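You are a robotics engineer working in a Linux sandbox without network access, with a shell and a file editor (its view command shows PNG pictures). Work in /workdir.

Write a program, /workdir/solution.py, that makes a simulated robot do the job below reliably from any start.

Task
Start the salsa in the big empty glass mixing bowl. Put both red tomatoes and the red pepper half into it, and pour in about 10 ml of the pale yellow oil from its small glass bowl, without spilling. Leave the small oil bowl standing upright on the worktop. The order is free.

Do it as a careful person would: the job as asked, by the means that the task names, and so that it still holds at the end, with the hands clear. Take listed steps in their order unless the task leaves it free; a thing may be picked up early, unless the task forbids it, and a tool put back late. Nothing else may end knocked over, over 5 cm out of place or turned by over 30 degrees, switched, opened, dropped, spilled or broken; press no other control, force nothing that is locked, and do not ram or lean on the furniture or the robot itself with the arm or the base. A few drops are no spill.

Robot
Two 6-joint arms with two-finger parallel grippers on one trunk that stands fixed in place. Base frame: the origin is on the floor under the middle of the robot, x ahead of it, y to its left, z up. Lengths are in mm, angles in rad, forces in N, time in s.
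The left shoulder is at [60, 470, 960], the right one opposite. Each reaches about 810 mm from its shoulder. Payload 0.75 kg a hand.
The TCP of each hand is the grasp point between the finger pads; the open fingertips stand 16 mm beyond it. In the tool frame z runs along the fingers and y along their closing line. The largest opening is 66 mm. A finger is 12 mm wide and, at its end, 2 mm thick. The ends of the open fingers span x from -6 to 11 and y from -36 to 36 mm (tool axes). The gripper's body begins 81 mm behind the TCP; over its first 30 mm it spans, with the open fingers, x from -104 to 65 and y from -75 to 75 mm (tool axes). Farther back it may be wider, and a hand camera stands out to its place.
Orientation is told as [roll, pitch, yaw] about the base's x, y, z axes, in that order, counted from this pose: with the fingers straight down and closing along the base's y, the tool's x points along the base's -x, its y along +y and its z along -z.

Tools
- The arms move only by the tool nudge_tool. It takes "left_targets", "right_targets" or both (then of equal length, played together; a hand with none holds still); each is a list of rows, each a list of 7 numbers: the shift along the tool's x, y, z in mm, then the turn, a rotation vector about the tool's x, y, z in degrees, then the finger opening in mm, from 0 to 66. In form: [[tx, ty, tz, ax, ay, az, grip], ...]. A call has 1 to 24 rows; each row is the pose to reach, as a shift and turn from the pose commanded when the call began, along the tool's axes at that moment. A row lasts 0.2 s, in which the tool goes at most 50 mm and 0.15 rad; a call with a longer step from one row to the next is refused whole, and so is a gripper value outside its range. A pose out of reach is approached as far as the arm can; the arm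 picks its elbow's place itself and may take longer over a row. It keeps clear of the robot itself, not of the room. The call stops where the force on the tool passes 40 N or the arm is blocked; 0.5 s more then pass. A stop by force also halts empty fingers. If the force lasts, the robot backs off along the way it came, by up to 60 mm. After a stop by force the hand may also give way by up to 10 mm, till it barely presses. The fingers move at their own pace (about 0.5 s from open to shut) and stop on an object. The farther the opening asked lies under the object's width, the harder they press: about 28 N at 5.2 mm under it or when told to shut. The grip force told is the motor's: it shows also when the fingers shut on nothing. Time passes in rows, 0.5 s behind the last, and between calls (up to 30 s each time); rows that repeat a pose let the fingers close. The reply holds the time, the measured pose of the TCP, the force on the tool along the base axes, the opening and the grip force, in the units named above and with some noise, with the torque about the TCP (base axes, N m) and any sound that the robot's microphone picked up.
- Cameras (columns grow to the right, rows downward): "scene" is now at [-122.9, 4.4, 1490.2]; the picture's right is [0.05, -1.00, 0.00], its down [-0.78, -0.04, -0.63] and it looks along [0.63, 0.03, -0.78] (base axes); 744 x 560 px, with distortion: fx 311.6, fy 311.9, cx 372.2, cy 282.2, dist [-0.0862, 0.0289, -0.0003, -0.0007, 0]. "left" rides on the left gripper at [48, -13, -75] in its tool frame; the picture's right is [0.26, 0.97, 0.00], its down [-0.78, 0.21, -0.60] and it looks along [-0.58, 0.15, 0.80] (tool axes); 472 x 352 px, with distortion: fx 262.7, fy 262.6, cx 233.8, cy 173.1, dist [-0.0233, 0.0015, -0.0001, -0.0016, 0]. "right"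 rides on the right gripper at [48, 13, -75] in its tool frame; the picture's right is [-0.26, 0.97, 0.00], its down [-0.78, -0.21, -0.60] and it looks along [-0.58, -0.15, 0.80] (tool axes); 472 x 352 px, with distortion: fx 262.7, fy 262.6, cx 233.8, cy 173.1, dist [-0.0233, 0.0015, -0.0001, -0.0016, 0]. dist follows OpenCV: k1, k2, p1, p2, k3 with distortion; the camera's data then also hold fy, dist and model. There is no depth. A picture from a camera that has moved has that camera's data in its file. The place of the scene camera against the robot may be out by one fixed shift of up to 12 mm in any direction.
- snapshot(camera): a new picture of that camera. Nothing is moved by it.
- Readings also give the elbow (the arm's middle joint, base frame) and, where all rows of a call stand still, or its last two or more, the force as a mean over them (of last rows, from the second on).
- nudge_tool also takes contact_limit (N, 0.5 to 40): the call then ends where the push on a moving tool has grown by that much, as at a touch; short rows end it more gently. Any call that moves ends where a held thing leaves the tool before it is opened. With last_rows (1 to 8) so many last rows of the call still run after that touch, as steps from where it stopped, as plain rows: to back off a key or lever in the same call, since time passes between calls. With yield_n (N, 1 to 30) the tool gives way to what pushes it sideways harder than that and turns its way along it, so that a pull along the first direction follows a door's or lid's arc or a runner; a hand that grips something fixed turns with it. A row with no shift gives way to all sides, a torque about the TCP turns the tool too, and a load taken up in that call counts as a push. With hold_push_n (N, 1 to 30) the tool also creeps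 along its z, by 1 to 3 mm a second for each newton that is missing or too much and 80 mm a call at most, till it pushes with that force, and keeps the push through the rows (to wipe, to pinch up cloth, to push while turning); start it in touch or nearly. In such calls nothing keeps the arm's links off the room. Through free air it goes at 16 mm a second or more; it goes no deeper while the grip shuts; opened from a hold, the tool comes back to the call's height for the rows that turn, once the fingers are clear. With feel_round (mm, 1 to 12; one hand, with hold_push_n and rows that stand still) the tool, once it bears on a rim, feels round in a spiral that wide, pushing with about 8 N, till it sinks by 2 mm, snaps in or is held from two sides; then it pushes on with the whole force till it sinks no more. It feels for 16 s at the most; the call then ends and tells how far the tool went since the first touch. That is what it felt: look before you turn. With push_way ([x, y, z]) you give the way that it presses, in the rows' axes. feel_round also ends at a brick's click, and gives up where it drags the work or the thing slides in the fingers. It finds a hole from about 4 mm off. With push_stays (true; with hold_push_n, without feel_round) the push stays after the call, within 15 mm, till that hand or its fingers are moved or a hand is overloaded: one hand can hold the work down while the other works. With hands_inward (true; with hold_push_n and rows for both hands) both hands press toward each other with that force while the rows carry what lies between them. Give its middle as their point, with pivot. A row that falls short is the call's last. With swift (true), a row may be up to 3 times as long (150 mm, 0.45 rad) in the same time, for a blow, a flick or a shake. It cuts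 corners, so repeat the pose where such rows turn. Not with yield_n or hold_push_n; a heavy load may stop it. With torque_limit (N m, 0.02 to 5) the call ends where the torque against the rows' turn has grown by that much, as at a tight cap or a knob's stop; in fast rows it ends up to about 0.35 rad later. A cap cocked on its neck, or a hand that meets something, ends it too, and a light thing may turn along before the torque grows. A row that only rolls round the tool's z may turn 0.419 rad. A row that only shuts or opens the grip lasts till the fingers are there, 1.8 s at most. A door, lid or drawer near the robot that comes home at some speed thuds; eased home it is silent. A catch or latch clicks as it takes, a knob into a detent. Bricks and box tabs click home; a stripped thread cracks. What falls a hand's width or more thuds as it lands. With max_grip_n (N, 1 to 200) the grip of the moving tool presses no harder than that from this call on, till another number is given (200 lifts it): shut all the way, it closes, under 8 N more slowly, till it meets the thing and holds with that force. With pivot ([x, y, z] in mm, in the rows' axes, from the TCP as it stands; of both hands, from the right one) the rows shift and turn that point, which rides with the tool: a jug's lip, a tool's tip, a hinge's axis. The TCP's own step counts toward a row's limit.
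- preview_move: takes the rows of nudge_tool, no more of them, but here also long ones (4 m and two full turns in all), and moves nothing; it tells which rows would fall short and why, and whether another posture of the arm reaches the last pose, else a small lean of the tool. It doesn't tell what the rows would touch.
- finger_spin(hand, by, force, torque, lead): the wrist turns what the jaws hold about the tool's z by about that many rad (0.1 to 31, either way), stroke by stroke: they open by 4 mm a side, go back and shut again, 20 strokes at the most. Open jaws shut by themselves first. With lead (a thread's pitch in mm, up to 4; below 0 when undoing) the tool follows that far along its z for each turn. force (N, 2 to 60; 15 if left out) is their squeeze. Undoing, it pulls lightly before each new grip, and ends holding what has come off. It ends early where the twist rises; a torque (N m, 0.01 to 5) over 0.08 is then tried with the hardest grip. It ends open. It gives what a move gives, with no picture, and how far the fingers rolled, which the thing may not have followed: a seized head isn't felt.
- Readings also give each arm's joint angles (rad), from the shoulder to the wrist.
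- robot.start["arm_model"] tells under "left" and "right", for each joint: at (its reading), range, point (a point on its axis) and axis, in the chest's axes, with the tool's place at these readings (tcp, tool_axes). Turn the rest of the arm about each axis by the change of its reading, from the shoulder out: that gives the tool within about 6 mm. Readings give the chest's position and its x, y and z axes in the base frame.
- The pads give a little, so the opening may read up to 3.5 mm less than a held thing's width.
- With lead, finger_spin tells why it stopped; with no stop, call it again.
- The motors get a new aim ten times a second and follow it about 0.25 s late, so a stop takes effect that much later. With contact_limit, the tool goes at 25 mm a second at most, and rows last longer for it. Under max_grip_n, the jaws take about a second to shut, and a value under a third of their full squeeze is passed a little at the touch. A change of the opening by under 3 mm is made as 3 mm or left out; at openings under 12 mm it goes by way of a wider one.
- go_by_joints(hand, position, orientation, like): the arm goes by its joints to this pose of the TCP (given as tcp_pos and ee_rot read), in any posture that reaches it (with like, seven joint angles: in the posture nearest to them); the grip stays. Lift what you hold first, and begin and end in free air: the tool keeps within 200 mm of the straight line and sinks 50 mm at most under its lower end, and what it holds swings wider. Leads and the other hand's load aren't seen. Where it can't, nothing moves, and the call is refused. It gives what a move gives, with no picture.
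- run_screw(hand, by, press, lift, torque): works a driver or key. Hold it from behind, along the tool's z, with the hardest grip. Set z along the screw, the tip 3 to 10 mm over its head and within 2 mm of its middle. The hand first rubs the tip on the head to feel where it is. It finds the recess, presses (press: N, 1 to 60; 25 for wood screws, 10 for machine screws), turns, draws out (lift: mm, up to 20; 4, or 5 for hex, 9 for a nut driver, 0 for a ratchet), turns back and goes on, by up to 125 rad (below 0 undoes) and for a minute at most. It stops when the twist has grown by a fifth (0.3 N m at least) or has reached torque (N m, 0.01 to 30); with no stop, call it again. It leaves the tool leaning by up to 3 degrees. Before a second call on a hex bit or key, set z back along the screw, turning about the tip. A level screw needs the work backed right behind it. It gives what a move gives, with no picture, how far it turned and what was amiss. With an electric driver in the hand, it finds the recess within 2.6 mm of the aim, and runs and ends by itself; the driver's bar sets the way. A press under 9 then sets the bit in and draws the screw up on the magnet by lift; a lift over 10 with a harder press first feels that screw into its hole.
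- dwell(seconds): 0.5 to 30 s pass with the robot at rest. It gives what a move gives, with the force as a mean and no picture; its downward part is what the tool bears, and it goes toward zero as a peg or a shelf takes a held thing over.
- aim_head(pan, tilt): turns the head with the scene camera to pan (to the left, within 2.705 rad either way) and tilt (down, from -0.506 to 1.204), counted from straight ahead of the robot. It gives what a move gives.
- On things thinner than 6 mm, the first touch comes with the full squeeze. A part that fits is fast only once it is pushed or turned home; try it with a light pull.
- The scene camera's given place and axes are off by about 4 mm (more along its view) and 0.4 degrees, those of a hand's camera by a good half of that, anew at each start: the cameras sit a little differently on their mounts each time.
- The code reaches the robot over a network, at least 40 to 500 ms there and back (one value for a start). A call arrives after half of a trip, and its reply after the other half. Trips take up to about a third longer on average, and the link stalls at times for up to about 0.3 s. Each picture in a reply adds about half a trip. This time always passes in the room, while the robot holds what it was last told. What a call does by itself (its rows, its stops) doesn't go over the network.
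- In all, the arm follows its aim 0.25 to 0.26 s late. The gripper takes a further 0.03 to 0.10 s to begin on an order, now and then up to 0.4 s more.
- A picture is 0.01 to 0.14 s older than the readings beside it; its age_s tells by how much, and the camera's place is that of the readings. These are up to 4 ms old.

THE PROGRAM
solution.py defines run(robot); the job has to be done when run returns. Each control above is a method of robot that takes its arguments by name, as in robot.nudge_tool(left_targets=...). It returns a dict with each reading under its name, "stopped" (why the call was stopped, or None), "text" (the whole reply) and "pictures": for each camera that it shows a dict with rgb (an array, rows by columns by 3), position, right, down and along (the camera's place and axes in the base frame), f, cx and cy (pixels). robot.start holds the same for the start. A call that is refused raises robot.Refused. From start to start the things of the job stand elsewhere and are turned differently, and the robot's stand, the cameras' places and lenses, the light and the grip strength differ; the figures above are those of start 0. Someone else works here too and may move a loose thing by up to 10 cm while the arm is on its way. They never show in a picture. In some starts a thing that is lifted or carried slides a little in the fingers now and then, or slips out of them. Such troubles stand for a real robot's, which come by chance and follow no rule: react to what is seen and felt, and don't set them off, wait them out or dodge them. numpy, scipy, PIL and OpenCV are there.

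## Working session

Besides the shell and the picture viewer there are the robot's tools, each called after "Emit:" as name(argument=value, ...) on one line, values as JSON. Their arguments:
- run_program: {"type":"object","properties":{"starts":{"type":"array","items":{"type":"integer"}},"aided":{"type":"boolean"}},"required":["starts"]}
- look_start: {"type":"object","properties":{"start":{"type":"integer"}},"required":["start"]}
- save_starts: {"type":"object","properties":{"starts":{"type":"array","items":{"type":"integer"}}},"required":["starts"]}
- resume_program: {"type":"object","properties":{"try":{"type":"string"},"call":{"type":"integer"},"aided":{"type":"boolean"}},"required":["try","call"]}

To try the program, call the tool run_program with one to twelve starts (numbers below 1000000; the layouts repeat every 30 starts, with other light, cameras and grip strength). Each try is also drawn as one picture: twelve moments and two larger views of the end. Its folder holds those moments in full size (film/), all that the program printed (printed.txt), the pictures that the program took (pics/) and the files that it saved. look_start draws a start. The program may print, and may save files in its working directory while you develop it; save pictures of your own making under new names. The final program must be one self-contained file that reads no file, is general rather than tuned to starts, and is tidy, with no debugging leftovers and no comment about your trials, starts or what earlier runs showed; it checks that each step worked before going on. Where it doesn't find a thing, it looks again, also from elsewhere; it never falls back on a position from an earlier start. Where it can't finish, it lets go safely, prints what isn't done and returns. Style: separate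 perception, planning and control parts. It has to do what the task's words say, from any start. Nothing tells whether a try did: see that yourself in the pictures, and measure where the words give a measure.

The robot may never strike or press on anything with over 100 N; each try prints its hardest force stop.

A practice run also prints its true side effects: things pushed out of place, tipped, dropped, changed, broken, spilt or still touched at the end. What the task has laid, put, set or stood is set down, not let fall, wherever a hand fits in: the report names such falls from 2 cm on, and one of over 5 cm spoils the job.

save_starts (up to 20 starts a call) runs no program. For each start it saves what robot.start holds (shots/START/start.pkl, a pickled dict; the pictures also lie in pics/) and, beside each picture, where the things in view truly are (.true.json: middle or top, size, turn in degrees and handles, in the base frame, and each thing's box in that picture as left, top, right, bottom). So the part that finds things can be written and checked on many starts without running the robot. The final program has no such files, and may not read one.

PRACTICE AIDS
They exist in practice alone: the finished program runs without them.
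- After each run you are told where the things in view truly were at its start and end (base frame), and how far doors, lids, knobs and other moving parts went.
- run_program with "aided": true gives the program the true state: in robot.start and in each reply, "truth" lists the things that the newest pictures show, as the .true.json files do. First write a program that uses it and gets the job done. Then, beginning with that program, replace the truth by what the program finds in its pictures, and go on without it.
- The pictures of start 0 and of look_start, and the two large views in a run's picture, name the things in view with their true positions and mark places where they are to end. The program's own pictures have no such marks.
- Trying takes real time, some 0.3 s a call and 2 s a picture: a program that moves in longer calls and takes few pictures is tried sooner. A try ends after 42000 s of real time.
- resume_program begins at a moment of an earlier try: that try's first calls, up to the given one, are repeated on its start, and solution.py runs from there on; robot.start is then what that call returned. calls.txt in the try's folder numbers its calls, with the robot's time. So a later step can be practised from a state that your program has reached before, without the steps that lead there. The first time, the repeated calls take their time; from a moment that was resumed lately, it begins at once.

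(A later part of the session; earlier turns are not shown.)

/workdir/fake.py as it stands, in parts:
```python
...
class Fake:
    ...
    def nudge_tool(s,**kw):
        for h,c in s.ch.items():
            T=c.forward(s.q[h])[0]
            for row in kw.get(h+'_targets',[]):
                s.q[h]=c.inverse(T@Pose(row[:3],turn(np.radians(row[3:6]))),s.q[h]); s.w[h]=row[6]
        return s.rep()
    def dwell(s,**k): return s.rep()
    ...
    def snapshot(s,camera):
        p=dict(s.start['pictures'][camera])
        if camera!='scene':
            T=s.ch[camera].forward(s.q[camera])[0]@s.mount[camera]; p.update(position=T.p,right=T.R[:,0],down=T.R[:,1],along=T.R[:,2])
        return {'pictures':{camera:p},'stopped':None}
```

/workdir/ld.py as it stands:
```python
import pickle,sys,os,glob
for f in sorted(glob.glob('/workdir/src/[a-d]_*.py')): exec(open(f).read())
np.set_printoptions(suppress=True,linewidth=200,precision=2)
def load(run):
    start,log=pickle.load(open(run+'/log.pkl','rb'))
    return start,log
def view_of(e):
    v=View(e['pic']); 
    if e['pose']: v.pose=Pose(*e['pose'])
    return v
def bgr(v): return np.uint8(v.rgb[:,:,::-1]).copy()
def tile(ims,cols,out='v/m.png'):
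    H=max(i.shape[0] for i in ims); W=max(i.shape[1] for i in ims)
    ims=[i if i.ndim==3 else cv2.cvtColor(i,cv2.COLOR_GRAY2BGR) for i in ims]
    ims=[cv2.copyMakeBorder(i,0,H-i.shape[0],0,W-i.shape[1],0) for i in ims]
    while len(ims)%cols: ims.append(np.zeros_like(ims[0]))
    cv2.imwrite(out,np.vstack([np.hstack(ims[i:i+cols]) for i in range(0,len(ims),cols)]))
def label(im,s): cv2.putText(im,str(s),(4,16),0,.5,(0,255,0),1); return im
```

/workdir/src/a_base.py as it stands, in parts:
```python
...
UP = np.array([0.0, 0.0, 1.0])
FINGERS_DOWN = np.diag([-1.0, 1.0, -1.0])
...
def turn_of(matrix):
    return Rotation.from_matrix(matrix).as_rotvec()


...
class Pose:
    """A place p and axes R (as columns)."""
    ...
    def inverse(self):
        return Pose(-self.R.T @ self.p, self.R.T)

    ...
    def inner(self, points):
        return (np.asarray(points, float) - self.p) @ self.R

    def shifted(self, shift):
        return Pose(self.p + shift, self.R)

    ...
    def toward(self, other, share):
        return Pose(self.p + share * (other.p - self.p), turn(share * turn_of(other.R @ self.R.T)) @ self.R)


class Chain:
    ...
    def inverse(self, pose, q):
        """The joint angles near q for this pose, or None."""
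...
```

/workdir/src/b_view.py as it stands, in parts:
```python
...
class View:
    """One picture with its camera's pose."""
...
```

View /workdir/v/m.png

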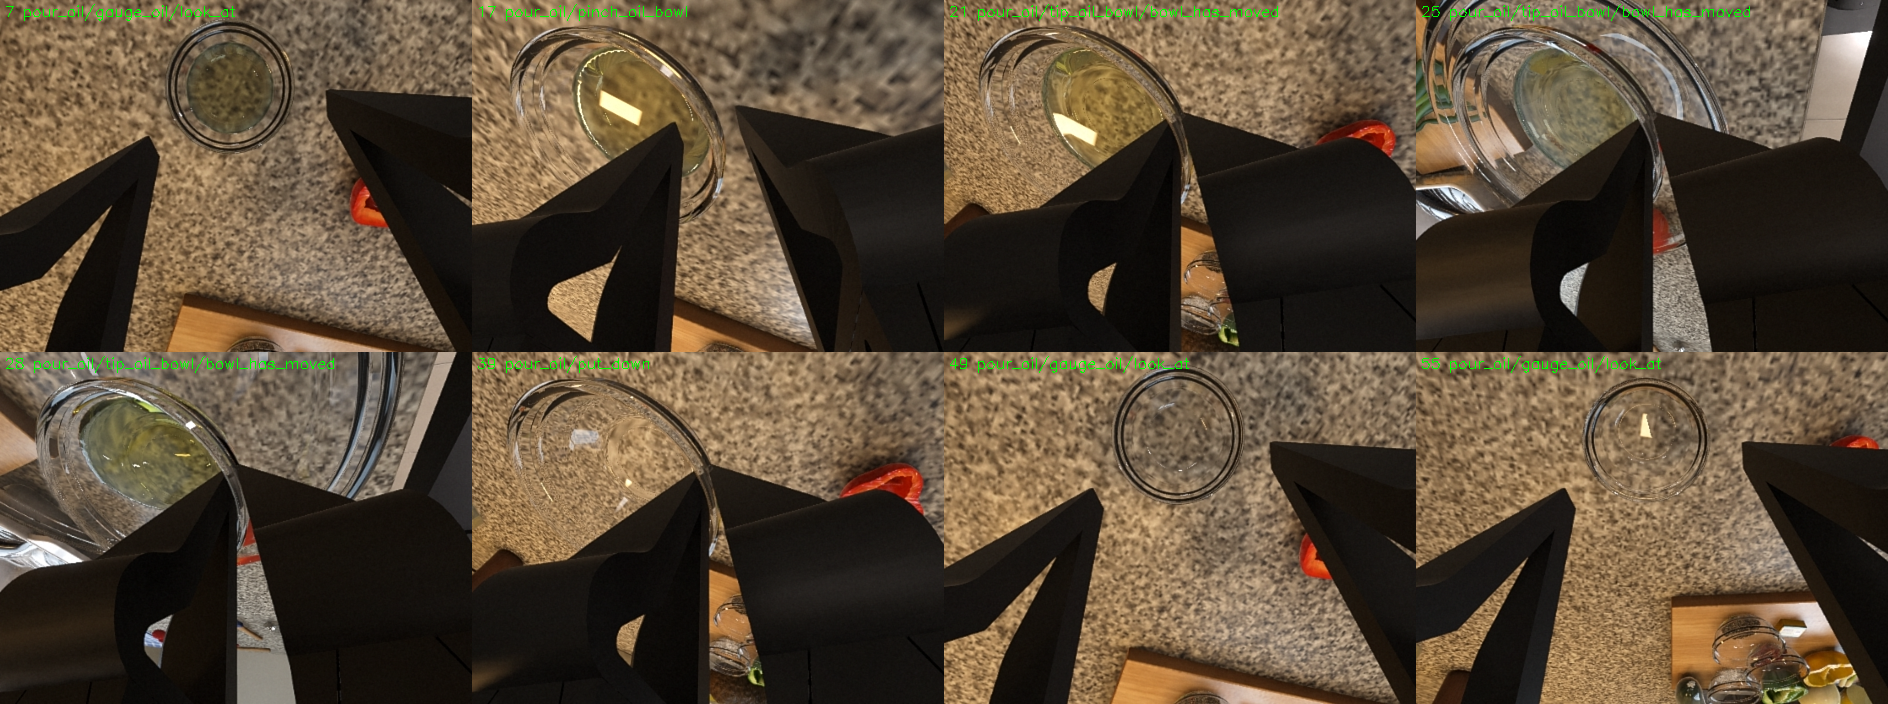

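```bash
cd /workdir && cat > t25.py <<'EOF'
from ld import *
start,log=load(sys.argv[1])
for e in log:
    if e['side']!='scene' and e['n']<=int(sys.argv[2]):
        T=[t for t in e['truth'] if t['name']=='oil bowl']
        print(e['n'],e['tag'],T and {k:T[0][k] for k in T[0] if k not in('name','box','size')})
EOF
python3 t25.py runs/016_start8 50; ls runs/016_start8/film; sed -n 28,40p runs/016_start8/calls.txt; cat mkspill.sh
```

```text
3 __init__ {'centre': [413.0, -314.0, 919.0], 'yaw': 74.0, 'tilt': 0, 'foot_top_z': [900.0, 938.0]}
4 __init__ {'centre': [413.0, -314.0, 919.0], 'yaw': 74.0, 'tilt': 0, 'foot_top_z': [900.0, 938.0]}
7 pour_oil/gauge_oil/look_at {'centre': [413.0, -314.0, 919.0], 'yaw': 74.0, 'tilt': 0, 'foot_top_z': [900.0, 938.0]}
10 pour_oil/gauge_oil/look_at {'centre': [413.0, -314.0, 919.0], 'yaw': 74.0, 'tilt': 0, 'foot_top_z': [900.0, 938.0]}
15 pour_oil/pinch_oil_bowl {'centre': [413.0, -314.0, 919.0], 'yaw': 74.0, 'tilt': 0, 'foot_top_z': [900.0, 938.0]}
17 pour_oil/pinch_oil_bowl {'centre': [413.0, -314.0, 919.0], 'yaw': 74.0, 'tilt': 0, 'foot_top_z': [900.0, 938.0]}
21 pour_oil/tip_oil_bowl/bowl_has_moved {'centre': [413.0, -315.0, 1037.0], 'yaw': 73.0, 'tilt': 1, 'foot_top_z': [1018.0, 1057.0]}
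25 pour_oil/tip_oil_bowl/bowl_has_moved {'centre': [366.0, 13.0, 1029.0], 'yaw': 130.0, 'tilt': 1, 'foot_top_z': [1009.0, 1048.0]}
28 pour_oil/tip_oil_bowl/bowl_has_moved {'centre': [390.0, 71.0, 999.0], 'yaw': 131.0, 'tilt': 17, 'foot_top_z': [965.0, 1033.0]}
39 pour_oil/put_down {'centre': [414.0, -316.0, 1043.0], 'yaw': 73.0, 'tilt': 1, 'foot_top_z': [1023.0, 1063.0]}
49 pour_oil/gauge_oil/look_at {'centre': [415.0, -315.0, 919.0], 'yaw': 73.0, 'tilt': 0, 'foot_top_z': [900.0, 938.0]}
00_0s.png
01_490s.png
02_683s.png
03_744s.png
04_801s.png
05_874s.png
06_941s.png
07_968s.png
08_985s.png
09_1013s.png
10_1054s.png
11_1055s.png
28 45.4 s snapshot
29 46.2 s snapshot
30 52.4 s nudge_tool
31 53.8 s nudge_tool
32 56.8 s nudge_tool
33 65.6 s dwell
34 69.9 s nudge_tool
35 72.7 s dwell
36 75.1 s nudge_tool
37 80.8 s nudge_tool
38 82.6 s nudge_tool
39 82.9 s snapshot
40 86.9 s nudge_tool
cat > solution.py <<EOF
import numpy as np
from scipy.spatial.transform import Rotation
def run(robot):
    rep=robot.start
    R=Rotation.from_euler('xyz',rep['right_ee_rot']).as_matrix()@np.diag([-1.,1,-1])
    x=R[:,0].copy(); x[2]=0; x/=np.linalg.norm(x)
    ax=R.T@np.cross([0,0,1],x)
    rows=[[*(R.T@[0,0,-min(k*5,40)]),*(ax*k*$1/24),0] for k in range(1,25)]
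    rows=[[float(a) for a in r] for r in rows]
    rep=robot.nudge_tool(right_targets=rows)
    rep=robot.dwell(seconds=$2)
    R2=Rotation.from_euler('xyz',rep['right_ee_rot']).as_matrix()@np.diag([-1.,1,-1])
    print('turn',np.degrees(np.arccos((R2@R.T)[2,2])))
    rep=robot.snapshot(camera='right'); print([t for t in rep['truth'] if t['name']=='oil bowl'])
EOF
```

View /workdir/runs/016_start8/film.png

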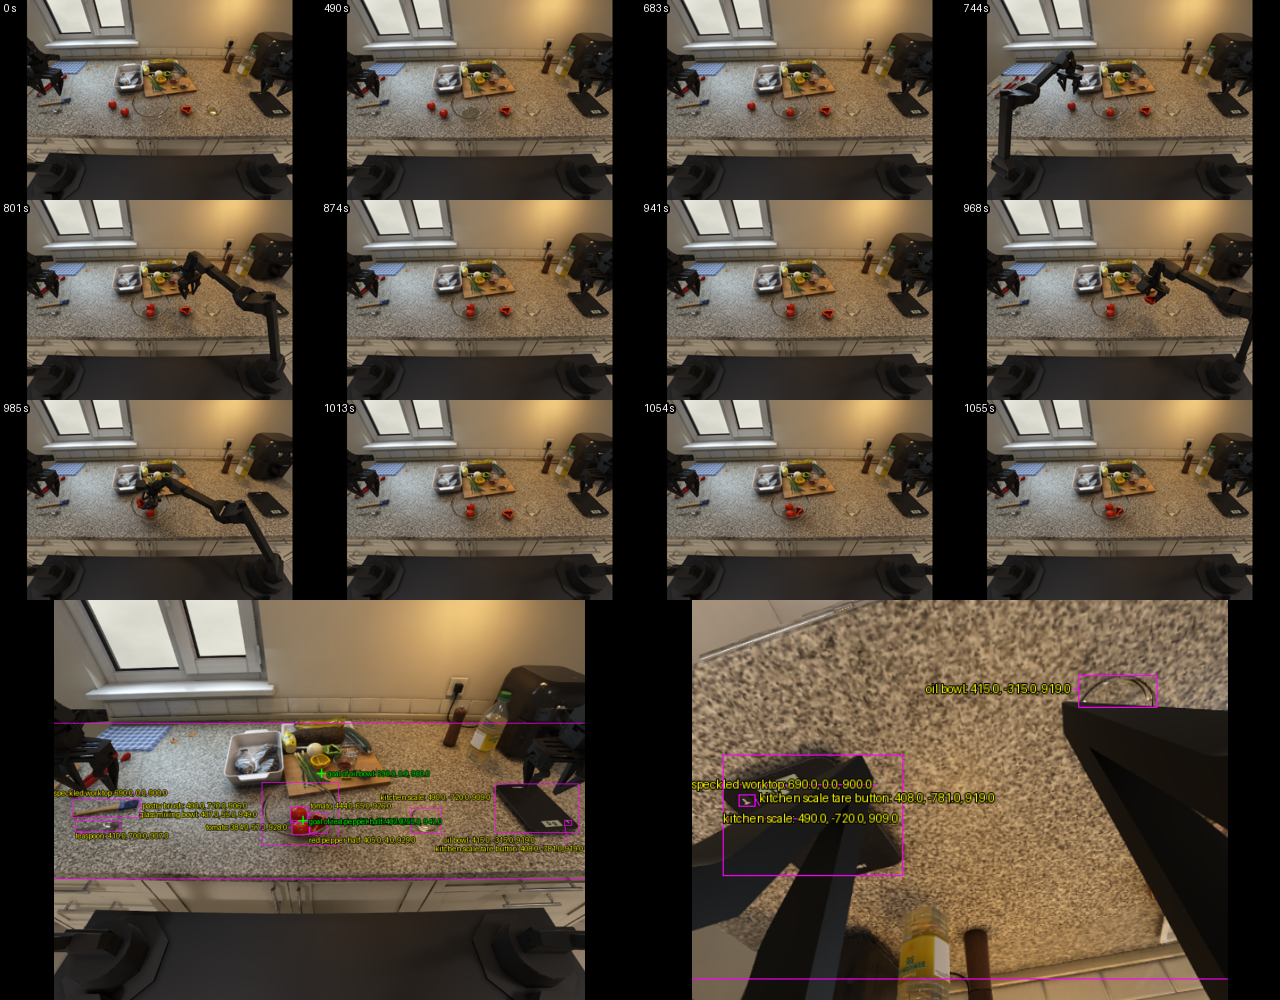

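```bash
cd /workdir && cat > solution.py <<'EOF'
def run(robot):
    for k in range(4):
        rep=robot.snapshot(camera='right'); print(rep['t'],[t for t in rep['truth'] if t['name']=='oil bowl'])
        if k==0: robot.snapshot(camera='scene')
        robot.dwell(seconds=2)
EOF
```

```text
(no output)
```

Emit:
resume_program(try="016_start8", call=32, aided=true)

```text
start 8: the program crashed; ended at 57 s after 1 calls; force stops 0; side effects: oil bowl tipped; oil bowl is still touched; picture: runs/017_start8/film.png
truly, at the start (base frame, mm): tomato middle [399.0, 215.0, 923.0]; glass mixing bowl middle [407.0, 55.0, 949.0], turned 90.0 degrees; tomato middle [461.0, 306.0, 921.0]; red pepper half middle [418.0, -155.0, 916.0], turned -61.0 degrees; oil bowl middle [413.0, -314.0, 919.0], turned 74.0 degrees; speckled worktop top [690.0, 0.0, 900.0], turned -90.0 degrees; teaspoon middle [410.0, 700.0, 907.0], turned -82.0 degrees; pastry brush middle [490.0, 720.0, 906.0], turned -75.0 degrees; kitchen scale middle [490.0, -720.0, 909.0], turned -86.0 degrees; kitchen scale tare button middle [408.0, -781.0, 919.0], slid to -0.0 (shut 0.0, open 2.0)
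truly, at the end (base frame, mm): tomato middle [399.0, 215.0, 923.0]; glass mixing bowl middle [407.0, 55.0, 949.0], turned 90.0 degrees; tomato middle [461.0, 306.0, 921.0]; red pepper half middle [418.0, -155.0, 916.0], turned -61.0 degrees; oil bowl middle [390.0, 71.0, 1014.0], turned 134.0 degrees; stock cube middle [629.0, -94.0, 923.0], turned -90.0 degrees; spring onion middle [681.0, 67.0, 923.0], turned -162.0 degrees; teaspoon middle [410.0, 700.0, 907.0], turned -82.0 degrees; pepper bowl middle [637.0, -158.0, 937.0], turned -90.0 degrees; yellow pepper half middle [707.0, -1.0, 933.0], turned -162.0 degrees; chopping board middle [698.0, -50.0, 909.0], turned -78.0 degrees; paprika bowl middle [696.0, -93.0, 937.0], turned -90.0 degrees; pastry brush middle [490.0, 720.0, 906.0], turned -75.0 degrees; sea bream middle [712.0, 198.0, 920.0]; peeled onion middle [773.0, 19.0, 946.0], turned -90.0 degrees; green pepper half middle [767.0, -45.0, 936.0], turned -148.0 degrees
truly, parts that move: kitchen scale tare button slides from 0 (shut) to 2 (open) mm: -0 at the start, -0 to -0 on the way, -0 at the end
Traceback (most recent call last):
  File "solution.py", line 3, in run
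    rep=robot.snapshot(camera='right'); print(rep['t'],[t for t in rep['truth'] if t['name']=='oil bowl'])
                                              ~~~^^^^^
KeyError: 't'
```

```bash
cd /workdir && ls runs | tail -5 && cat > solution.py <<'EOF'
def run(robot):
    for k in range(5):
        rep=robot.snapshot(camera='right'); print([t for t in rep['truth'] if t['name']=='oil bowl'])
        if k==0: robot.snapshot(camera='scene')
        robot.dwell(seconds=2)
EOF
```

```text
015_start8
016_start0
016_start3
016_start8
017_start8
```

Emit:
resume_program(try="016_start8", call=32, aided=true)

```text
start 8: the program ran to its end; ended at 74 s after 11 calls; force stops 0; side effects: oil bowl tipped; oil bowl is still touched; picture: runs/018_start8/film.png
truly, at the start (base frame, mm): tomato middle [399.0, 215.0, 923.0]; glass mixing bowl middle [407.0, 55.0, 949.0], turned 90.0 degrees; tomato middle [461.0, 306.0, 921.0]; red pepper half middle [418.0, -155.0, 916.0], turned -61.0 degrees; oil bowl middle [413.0, -314.0, 919.0], turned 74.0 degrees; speckled worktop top [690.0, 0.0, 900.0], turned -90.0 degrees; teaspoon middle [410.0, 700.0, 907.0], turned -82.0 degrees; pastry brush middle [490.0, 720.0, 906.0], turned -75.0 degrees; kitchen scale middle [490.0, -720.0, 909.0], turned -86.0 degrees; kitchen scale tare button middle [408.0, -781.0, 919.0], slid to -0.0 (shut 0.0, open 2.0)
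truly, at the end (base frame, mm): tomato middle [399.0, 215.0, 923.0]; glass mixing bowl middle [407.0, 55.0, 949.0], turned 90.0 degrees; tomato middle [461.0, 306.0, 921.0]; red pepper half middle [418.0, -155.0, 916.0], turned -61.0 degrees; oil bowl middle [390.0, 70.0, 1018.0], turned 134.0 degrees; stock cube middle [629.0, -94.0, 923.0], turned -90.0 degrees; spring onion middle [681.0, 67.0, 923.0], turned -162.0 degrees; teaspoon middle [410.0, 700.0, 907.0], turned -82.0 degrees; pepper bowl middle [637.0, -158.0, 937.0], turned -90.0 degrees; yellow pepper half middle [707.0, -1.0, 933.0], turned -162.0 degrees; chopping board middle [698.0, -50.0, 909.0], turned -78.0 degrees; paprika bowl middle [696.0, -93.0, 937.0], turned -90.0 degrees; pastry brush middle [490.0, 720.0, 906.0], turned -75.0 degrees; sea bream middle [712.0, 198.0, 920.0]; peeled onion middle [773.0, 19.0, 946.0], turned -90.0 degrees; green pepper half middle [767.0, -45.0, 936.0], turned -148.0 degrees
truly, parts that move: kitchen scale tare button slides from 0 (shut) to 2 (open) mm: -0 at the start, -0 to -0 on the way, -0 at the end
[{'name': 'oil bowl', 'centre': [390.0, 71.0, 1014.0], 'size': [87.0, 87.0, 38.0], 'yaw': 134.0, 'tilt': 40, 'foot_top_z': [965.0, 1063.0]}]
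[{'name': 'oil bowl', 'centre': [390.0, 70.0, 1015.0], 'size': [87.0, 87.0, 38.0], 'yaw': 134.0, 'tilt': 40, 'foot_top_z': [966.0, 1063.0]}]
[{'name': 'oil bowl', 'centre': [390.0, 70.0, 1015.0], 'size': [87.0, 87.0, 38.0], 'yaw': 134.0, 'tilt': 40, 'foot_top_z': [967.0, 1064.0]}]
[{'name': 'oil bowl', 'centre': [390.0, 70.0, 1016.0], 'size': [87.0, 87.0, 38.0], 'yaw': 134.0, 'tilt': 40, 'foot_top_z': [967.0, 1065.0]}]
[{'name': 'oil bowl', 'centre': [390.0, 70.0, 1017.0], 'size': [87.0, 87.0, 38.0], 'yaw': 134.0, 'tilt': 40, 'foot_top_z': [968.0, 1066.0]}]
```

```bash
cd /workdir && ls runs/018_start8/pics; python3 - <<'EOF'
import cv2,glob,numpy as np
fs=sorted(glob.glob('/workdir/runs/018_start8/pics/*right.png'))
ims=[cv2.resize(cv2.imread(f),None,fx=1.3,fy=1.3) for f in fs]
while len(ims)%3: ims.append(ims[0]*0)
cv2.imwrite('v/m.png',np.vstack([np.hstack(ims[i:i+3]) for i in range(0,len(ims),3)]))
EOF
```

```text
042_right.json
042_right.png
043_scene.json
043_scene.png
045_right.json
045_right.png
048_right.json
048_right.png
050_right.json
050_right.png
053_right.json
053_right.png
```

View /workdir/v/m.png

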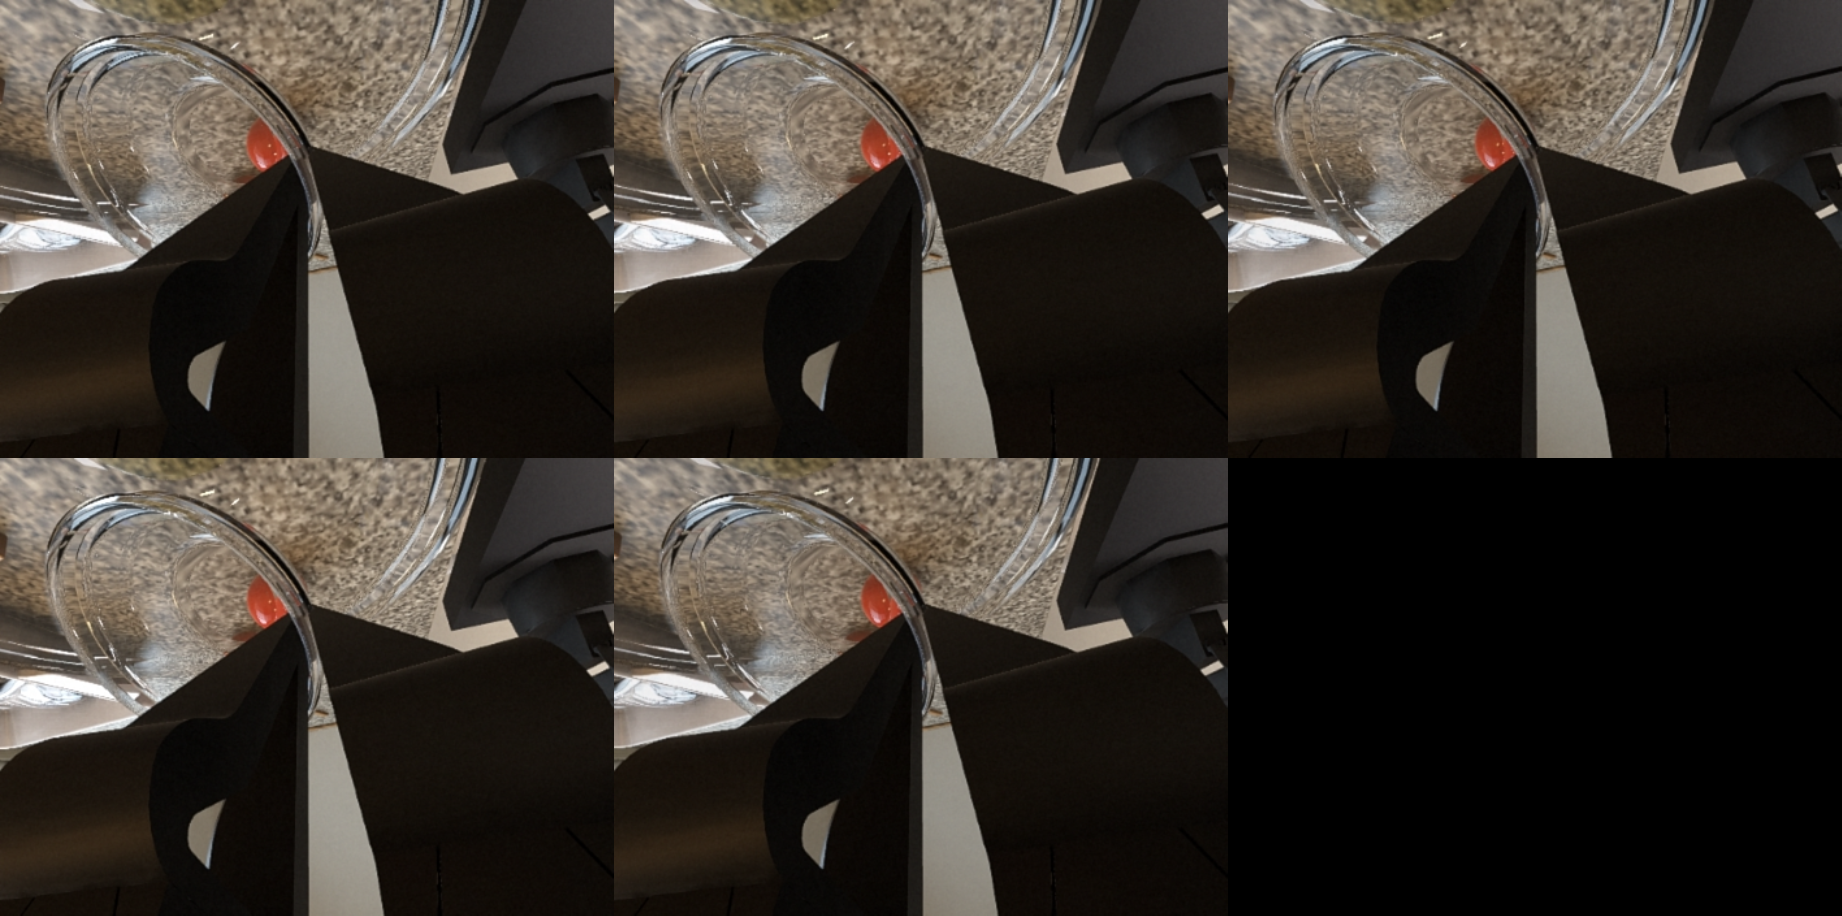

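```bash
cd /workdir && cat src/a_base.py src/b_view.py > solution.py && python3 - <<'EOF' >> solution.py
import json
j=json.load(open('/workdir/runs/018_start8/pics/042_right.json'))
print("END=",{k:j[k] for k in('position','right','down','along')})
print('''
def run(robot):
    rep=robot.start
    T=Pose(rep['right_tcp_pos'],Rotation.from_euler('xyz',rep['right_ee_rot']).as_matrix()@FINGERS_DOWN) if 'right_tcp_pos' in rep else None
    if T is None:
        rep=robot.dwell(seconds=0.5); T=Pose(rep['right_tcp_pos'],Rotation.from_euler('xyz',rep['right_ee_rot']).as_matrix()@FINGERS_DOWN)
    C=View(robot.snapshot(camera='right')['pictures']['right']).pose
    E=Pose(END['position'],Rotation.from_matrix(np.column_stack([END['right'],END['down'],END['along']])).as_matrix())@(T.inverse()@C).inverse()
    aim=T
    for k in range(1,9):
        P=[T.toward(E,(k-1+(i+1)/3)/8) for i in range(3)]
        rows=[[*map(float,aim.inner(p.p)),*map(float,np.degrees(turn_of(aim.R.T@p.R))),0.] for p in P]; aim=P[-1]
        r=robot.nudge_tool(right_targets=rows)
        rep=robot.snapshot(camera='right'); print(r['t'],r['right_width'],r['right_joint angles'],[(t['centre'],t['tilt']) for t in rep['truth'] if t['name']=='oil bowl'])
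''')
EOF
tail -18 solution.py | head -3
```

```text
        gain = self.cov @ H.T @ np.linalg.inv(H @ self.cov @ H.T + noise)
        self.x, self.cov = self.x + gain @ miss, (np.eye(19) - gain @ H) @ self.cov
END= {'position': [347.8, -29.0, 1069.9], 'right': [-0.9876, 0.1394, 0.0723], 'down': [0.1128, 0.3088, 0.9444], 'along': [0.1092, 0.9408, -0.3207]}
```

Emit:
resume_program(try="016_start8", call=29, aided=true)

```text
start 8: the program ran to its end; ended at 62 s after 17 calls; force stops 0; side effects: oil bowl tipped; oil bowl is still touched; picture: runs/019_start8/film.png
truly, at the start (base frame, mm): tomato middle [399.0, 215.0, 923.0]; glass mixing bowl middle [407.0, 55.0, 949.0], turned 90.0 degrees; tomato middle [461.0, 306.0, 921.0]; red pepper half middle [418.0, -155.0, 916.0], turned -61.0 degrees; oil bowl middle [413.0, -314.0, 919.0], turned 74.0 degrees; speckled worktop top [690.0, 0.0, 900.0], turned -90.0 degrees; teaspoon middle [410.0, 700.0, 907.0], turned -82.0 degrees; pastry brush middle [490.0, 720.0, 906.0], turned -75.0 degrees; kitchen scale middle [490.0, -720.0, 909.0], turned -86.0 degrees; kitchen scale tare button middle [408.0, -781.0, 919.0], slid to -0.0 (shut 0.0, open 2.0)
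truly, at the end (base frame, mm): tomato middle [399.0, 215.0, 923.0]; glass mixing bowl middle [407.0, 55.0, 949.0], turned 90.0 degrees; tomato middle [461.0, 306.0, 921.0]; red pepper half middle [418.0, -155.0, 916.0], turned -61.0 degrees; oil bowl middle [391.0, 73.0, 991.0], turned 132.0 degrees; stock cube middle [629.0, -94.0, 923.0], turned -90.0 degrees; spring onion middle [681.0, 67.0, 923.0], turned -162.0 degrees; spring onion middle [685.0, 44.0, 922.0], turned -159.0 degrees; teaspoon middle [410.0, 700.0, 907.0], turned -82.0 degrees; spring onion middle [697.0, 30.0, 922.0], turned -152.0 degrees; yellow pepper half middle [707.0, -1.0, 933.0], turned -162.0 degrees; chopping board middle [698.0, -50.0, 909.0], turned -78.0 degrees; paprika bowl middle [696.0, -93.0, 937.0], turned -90.0 degrees; sea bream middle [712.0, 198.0, 920.0]; pastry brush middle [490.0, 720.0, 906.0], turned -75.0 degrees; peeled onion middle [773.0, 19.0, 946.0], turned -90.0 degrees
truly, parts that move: kitchen scale tare button slides from 0 (shut) to 2 (open) mm: -0 at the start, -0 to -0 on the way, -0 at the end
48.2 2.3 [1.061, 0.798, 0.0, 0.564, 0.007, 1.473, -0.651] [([391.0, 73.0, 976.0], 19)]
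50.2 2.3 [1.045, 0.752, 0.0, 0.649, 0.049, 1.407, -0.658] [([391.0, 73.0, 978.0], 22)]
52.0 2.3 [1.03, 0.707, 0.0, 0.733, 0.096, 1.339, -0.668] [([391.0, 74.0, 980.0], 25)]
53.8 2.3 [1.012, 0.677, 0.0, 0.787, 0.147, 1.29, -0.691] [([392.0, 73.0, 982.0], 28)]
55.6 2.3 [0.997, 0.648, 0.0, 0.848, 0.199, 1.236, -0.712] [([392.0, 74.0, 984.0], 31)]
57.6 2.3 [0.981, 0.616, 0.0, 0.909, 0.248, 1.183, -0.738] [([392.0, 73.0, 985.0], 34)]
59.4 2.3 [0.963, 0.595, 0.0, 0.951, 0.309, 1.147, -0.768] [([392.0, 74.0, 988.0], 37)]
61.2 2.3 [0.949, 0.576, 0.0, 0.991, 0.361, 1.114, -0.799] [([391.0, 73.0, 991.0], 39)]
```

```bash
cd /workdir && cat > pm.py <<'EOF'
import cv2,glob,numpy as np,sys
fs=sorted(glob.glob('/workdir/runs/%s/pics/*%s.png'%(sys.argv[1],sys.argv[2]))); c=int(sys.argv[3]); sc=float(sys.argv[4])
ims=[cv2.putText(cv2.resize(cv2.imread(f),None,fx=sc,fy=sc),f.split('/')[-1],(4,16),0,.5,(0,255,0),1) for f in fs]
while len(ims)%c: ims.append(ims[0]*0)
cv2.imwrite('v/m.png',np.vstack([np.hstack(ims[i:i+c]) for i in range(0,len(ims),c)]))
EOF
python3 pm.py 019_start8 right 3 1.1
```

```text
(no output)
```

View /workdir/v/m.png

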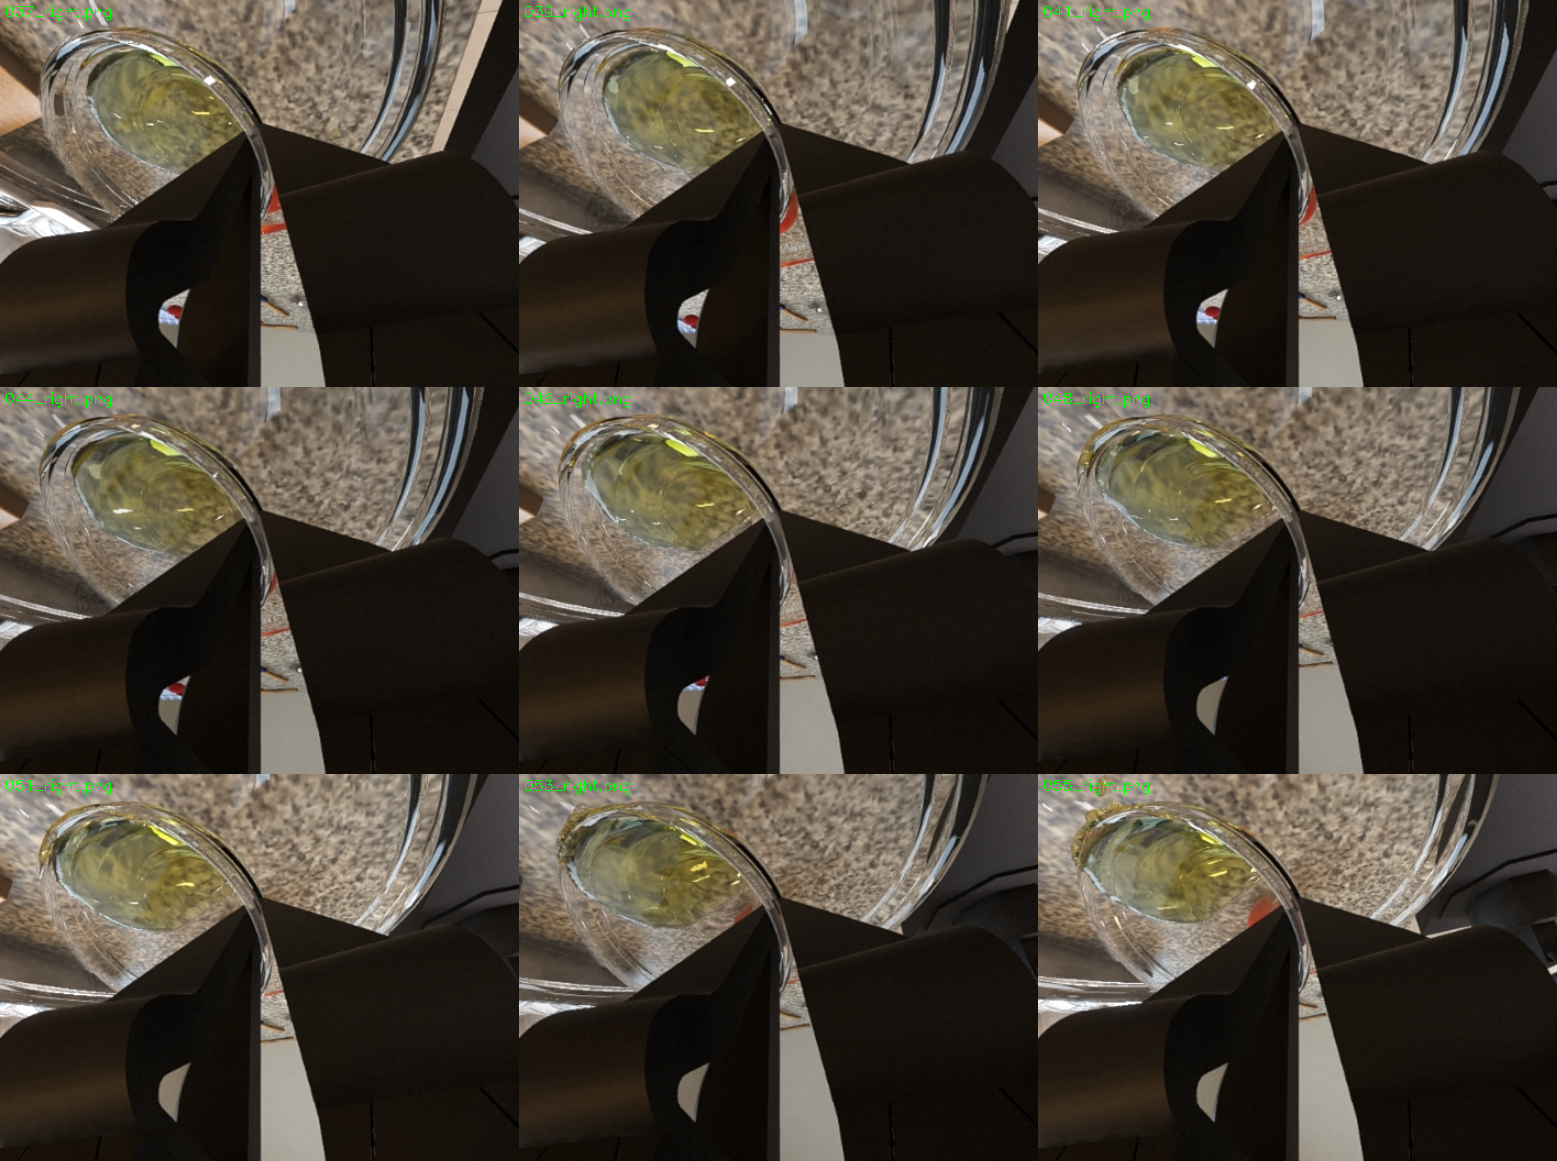

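```bash
cd /workdir && cat > solution.py <<'EOF'
def run(robot):
    print(robot.start['text'])
    for k in range(2):
        rep=robot.snapshot(camera='right'); print([t for t in rep['truth'] if t['name']=='oil bowl'])
EOF
ls runs/017_start8/film runs/018_start8/film; cat runs/018_start8/calls.txt | tail -16
```

```text
runs/017_start8/film:
00_0s.png
01_9s.png
02_9s.png
03_17s.png
04_23s.png
05_31s.png
06_31s.png
07_38s.png
08_45s.png
09_52s.png
10_52s.png
11_57s.png

runs/018_start8/film:
00_54s.png
01_54s.png
02_58s.png
03_58s.png
04_58s.png
05_64s.png
06_64s.png
07_70s.png
08_70s.png
09_70s.png
10_74s.png
11_74s.png
28 45.4 s snapshot
29 46.2 s snapshot
30 52.4 s nudge_tool
31 53.8 s nudge_tool
32 56.8 s nudge_tool
33 57.1 s snapshot
34 57.5 s snapshot
35 60.5 s dwell
36 60.7 s snapshot
37 63.7 s dwell
38 64.0 s snapshot
39 66.9 s dwell
40 67.2 s snapshot
41 70.1 s dwell
42 70.4 s snapshot
43 73.4 s dwell
```

Emit:
resume_program(try="016_start8", call=30, aided=true)

```text
start 8: the program ran to its end; ended at 53 s after 2 calls; force stops 0; side effects: oil bowl is still touched; picture: runs/020_start8/film.png
truly, at the start (base frame, mm): tomato middle [399.0, 215.0, 923.0]; glass mixing bowl middle [407.0, 55.0, 949.0], turned 90.0 degrees; tomato middle [461.0, 306.0, 921.0]; red pepper half middle [418.0, -155.0, 916.0], turned -61.0 degrees; oil bowl middle [413.0, -314.0, 919.0], turned 74.0 degrees; speckled worktop top [690.0, 0.0, 900.0], turned -90.0 degrees; teaspoon middle [410.0, 700.0, 907.0], turned -82.0 degrees; pastry brush middle [490.0, 720.0, 906.0], turned -75.0 degrees; kitchen scale middle [490.0, -720.0, 909.0], turned -86.0 degrees; kitchen scale tare button middle [408.0, -781.0, 919.0], slid to -0.0 (shut 0.0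, open 2.0)
truly, at the end (base frame, mm): tomato middle [399.0, 215.0, 923.0]; glass mixing bowl middle [407.0, 55.0, 949.0], turned 90.0 degrees; tomato middle [461.0, 306.0, 921.0]; red pepper half middle [418.0, -155.0, 916.0], turned -61.0 degrees; oil bowl middle [392.0, 71.0, 1006.0], turned 133.0 degrees; stock cube middle [629.0, -94.0, 923.0], turned -90.0 degrees; spring onion middle [685.0, 44.0, 922.0], turned -159.0 degrees; teaspoon middle [410.0, 700.0, 907.0], turned -82.0 degrees; spring onion middle [697.0, 30.0, 922.0], turned -152.0 degrees; yellow pepper half middle [707.0, -1.0, 933.0], turned -162.0 degrees; chopping board middle [698.0, -50.0, 909.0], turned -78.0 degrees; paprika bowl middle [696.0, -93.0, 937.0], turned -90.0 degrees; sea bream middle [712.0, 198.0, 920.0]; pastry brush middle [490.0, 720.0, 906.0], turned -75.0 degrees; peeled onion middle [773.0, 19.0, 946.0], turned -90.0 degrees; green pepper half middle [767.0, -45.0, 936.0], turned -148.0 degrees
truly, parts that move: kitchen scale tare button slides from 0 (shut) to 2 (open) mm: -0 at the start, -0 to -0 on the way, -0 at the end
t: 52.4
left_tcp_pos: [299.7, 469.6, 1157.8]
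left_ee_rot: [0.001, 0.011, 0.0]
left_contact_force: [-0.3, -0.1, 0.2]
left_wrist_torque: [-0.03, 0.01, 0.01]
left_width: 65.9
left_finger_force: 0.1
left_joint angles: [0.003, -0.337, 0.0, 1.587, -0.002, 1.902, 0.002]
left_elbow: [17.0, 470.0, 1263.1]
right_tcp_pos: [358.7, 55.2, 1028.2]
right_ee_rot: [-0.108, -0.544, 1.703]
right_contact_force: [16.5, 23.8, 4.8]
right_wrist_torque: [-0.36, 0.14, 0.07]
right_width: 2.0
right_finger_force: 32.9
right_joint angles: [0.965, 0.567, 0.0, 0.946, 0.293, 1.155, -0.761]
right_elbow: [179.8, -295.9, 1180.9]
right joints allow a turn about the tool's z of: [3.84, -2.269]
chest position: [-0.0, -0.1, 960.0]
chest axes: [[1.0, 0.0, 0.0], [0.0, 1.0, 0.0], [0.0, 0.0, 1.0]]
head pan, tilt: [0.002, 0.75]
[{'name': 'oil bowl', 'centre': [392.0, 71.0, 1006.0], 'size': [87.0, 87.0, 38.0], 'yaw': 133.0, 'tilt': 37, 'foot_top_z': [959.0, 1053.0]}]
[{'name': 'oil bowl', 'centre': [392.0, 71.0, 1006.0], 'size': [87.0, 87.0, 38.0], 'yaw': 133.0, 'tilt': 37, 'foot_top_z': [960.0, 1053.0]}]
```

```bash
cd /workdir && python3 - <<'EOF'
import cv2,glob,numpy as np
fs=sorted(glob.glob('/workdir/runs/020_start8/pics/*right.png'))+[sorted(glob.glob('/workdir/runs/019_start8/pics/*right.png'))[-2]]
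ims=[cv2.resize(cv2.imread(f),None,fx=1.3,fy=1.3) for f in fs]
a=np.hstack(ims)
fs=['runs/017_start8/film/08_45s.png','runs/017_start8/film/09_52s.png','runs/017_start8/film/11_57s.png']
b=[cv2.imread(f) for f in fs]; print(b[0].shape)
b=np.hstack([cv2.resize(i,(ims[0].shape[1],ims[0].shape[0])) for i in b])
cv2.imwrite('v/m.png',np.vstack([a,b]))
EOF
```

```text
(400, 640, 3)
```

View /workdir/v/m.png

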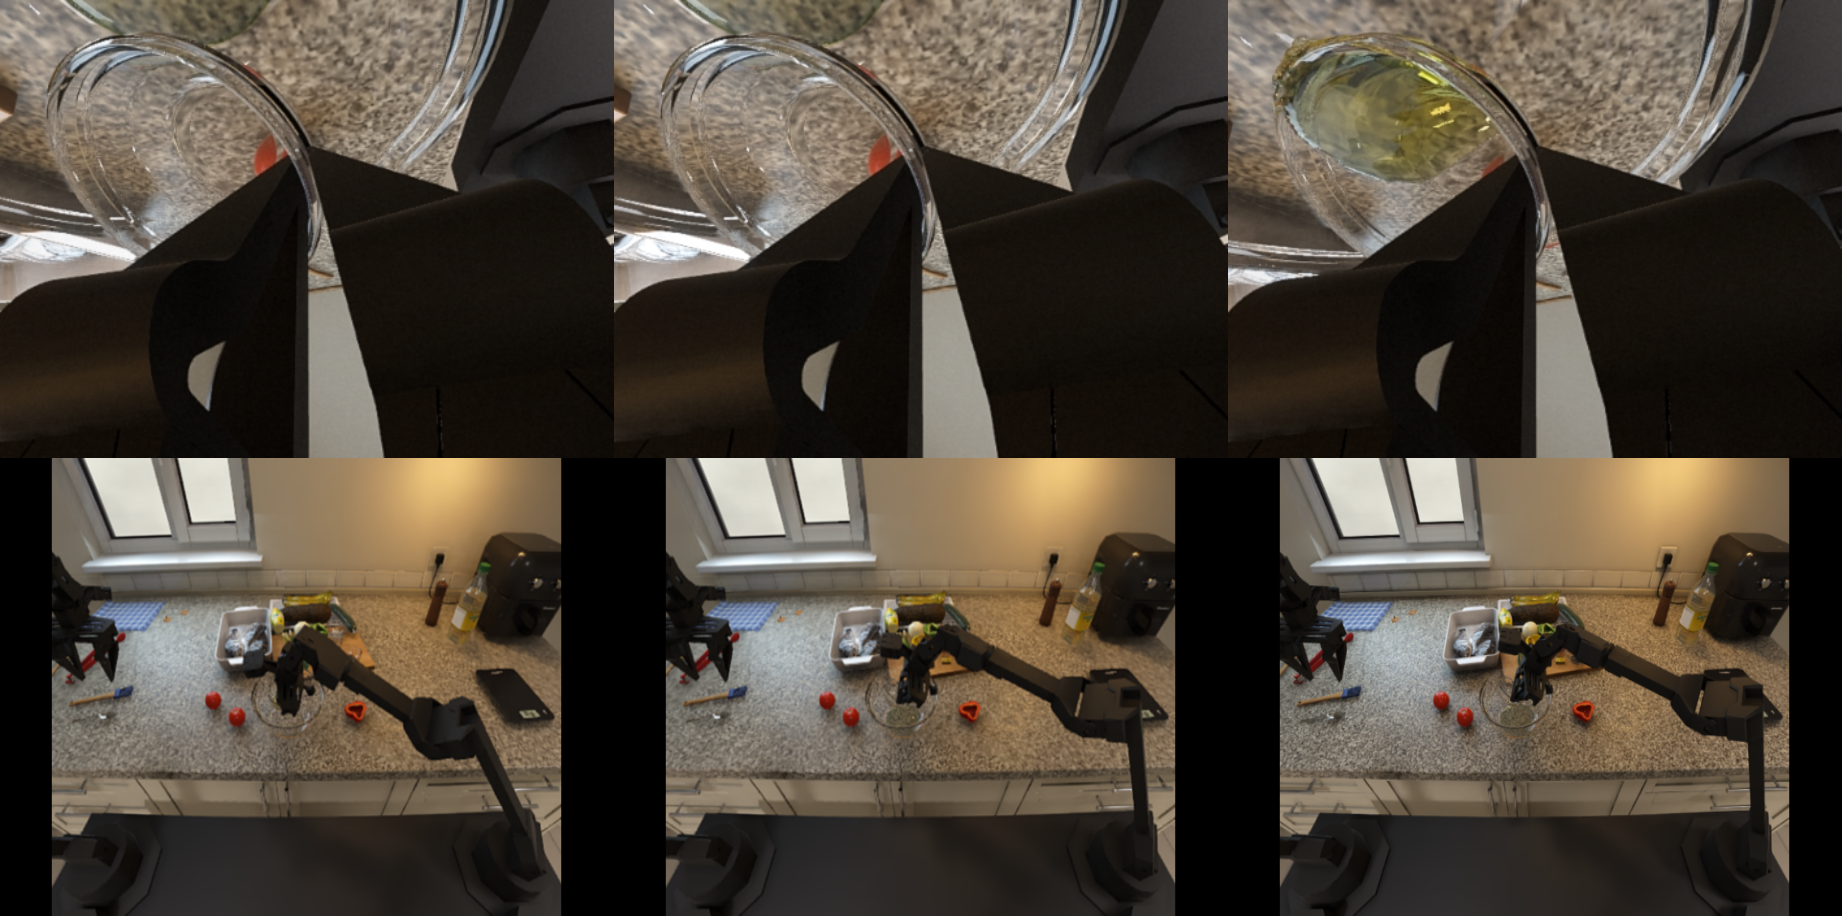

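```bash
cd /workdir && cat src/a_base.py src/b_view.py > solution.py && cat >> solution.py <<'EOF'
def run(robot):
    def pose(rep): return Pose(rep['right_tcp_pos'],Rotation.from_euler('xyz',rep['right_ee_rot']).as_matrix()@FINGERS_DOWN)
    def show(r):
        rep=robot.snapshot(camera='right'); print(r['t'],r['right_width'],r['right_tcp_pos'],r['right_contact_force'],[(t['centre'],t['tilt']) for t in rep['truth'] if t['name']=='oil bowl'])
    rep=robot.dwell(seconds=0.5); T=pose(rep); show(rep)
    E=pose(dict(right_tcp_pos=[358.7, 55.2, 1028.2],right_ee_rot=[-0.108, -0.544, 1.703]))
    aim=T
    def play(P):
        nonlocal aim
        rows=[[*map(float,aim.inner(p.p)),*map(float,np.degrees(turn_of(aim.R.T@p.R))),0.] for p in P]; aim=P[-1]
        show(robot.nudge_tool(right_targets=rows))
    play([T.toward(E,(k+1)/24).shifted(20*UP) for k in range(24)])
    show(robot.dwell(seconds=1))
    show(robot.dwell(seconds=3))
EOF
```

```text
(no output)
```

Emit:
resume_program(try="016_start8", call=29, aided=true)

```text
start 8: the program ran to its end; ended at 56 s after 8 calls; force stops 0; side effects: oil bowl is still touched; picture: runs/021_start8/film.png
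truly, at the start (base frame, mm): tomato middle [399.0, 215.0, 923.0]; glass mixing bowl middle [407.0, 55.0, 949.0], turned 90.0 degrees; tomato middle [461.0, 306.0, 921.0]; red pepper half middle [418.0, -155.0, 916.0], turned -61.0 degrees; oil bowl middle [413.0, -314.0, 919.0], turned 74.0 degrees; speckled worktop top [690.0, 0.0, 900.0], turned -90.0 degrees; teaspoon middle [410.0, 700.0, 907.0], turned -82.0 degrees; pastry brush middle [490.0, 720.0, 906.0], turned -75.0 degrees; kitchen scale middle [490.0, -720.0, 909.0], turned -86.0 degrees; kitchen scale tare button middle [408.0, -781.0, 919.0], slid to -0.0 (shut 0.0, open 2.0)
truly, at the end (base frame, mm): tomato middle [399.0, 215.0, 923.0]; glass mixing bowl middle [407.0, 55.0, 949.0], turned 90.0 degrees; tomato middle [461.0, 306.0, 921.0]; red pepper half middle [418.0, -155.0, 916.0], turned -61.0 degrees; oil bowl middle [391.0, 73.0, 1016.0], turned 131.0 degrees; speckled worktop top [690.0, 0.0, 900.0], turned -90.0 degrees; teaspoon middle [410.0, 700.0, 907.0], turned -82.0 degrees; spring onion middle [685.0, 44.0, 922.0], turned -159.0 degrees; spring onion middle [697.0, 30.0, 922.0], turned -152.0 degrees; pepper bowl middle [637.0, -158.0, 937.0], turned -90.0 degrees; chopping board middle [698.0, -50.0, 909.0], turned -78.0 degrees; paprika bowl middle [696.0, -93.0, 937.0], turned -90.0 degrees; pastry brush middle [490.0, 720.0, 906.0], turned -75.0 degrees; sea bream middle [712.0, 198.0, 920.0]; peeled onion middle [773.0, 19.0, 946.0], turned -90.0 degrees; baking dish middle [745.0, 246.0, 931.0], turned -82.0 degrees
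truly, parts that move: kitchen scale tare button slides from 0 (shut) to 2 (open) mm: -0 at the start, -0 to -0 on the way, -0 at the end
47.6 2.3 [355.3, 61.9, 1021.3] [-9.5, -16.4, -5.8] [([390.0, 71.0, 1000.0], 17)]
49.0 2.3 [354.9, 62.8, 1036.4] [-5.0, -6.4, -2.9] [([391.0, 73.0, 1018.0], 19)]
51.3 2.3 [355.4, 62.5, 1038.3] [-2.4, -1.0, 1.1] [([391.0, 73.0, 1017.0], 19)]
55.5 2.3 [355.4, 62.1, 1037.2] [-1.3, -1.5, 0.1] [([391.0, 73.0, 1016.0], 19)]
```

```bash
cd /workdir && python3 pm.py 021_start8 right 2 1.3
```

```text
(no output)
```

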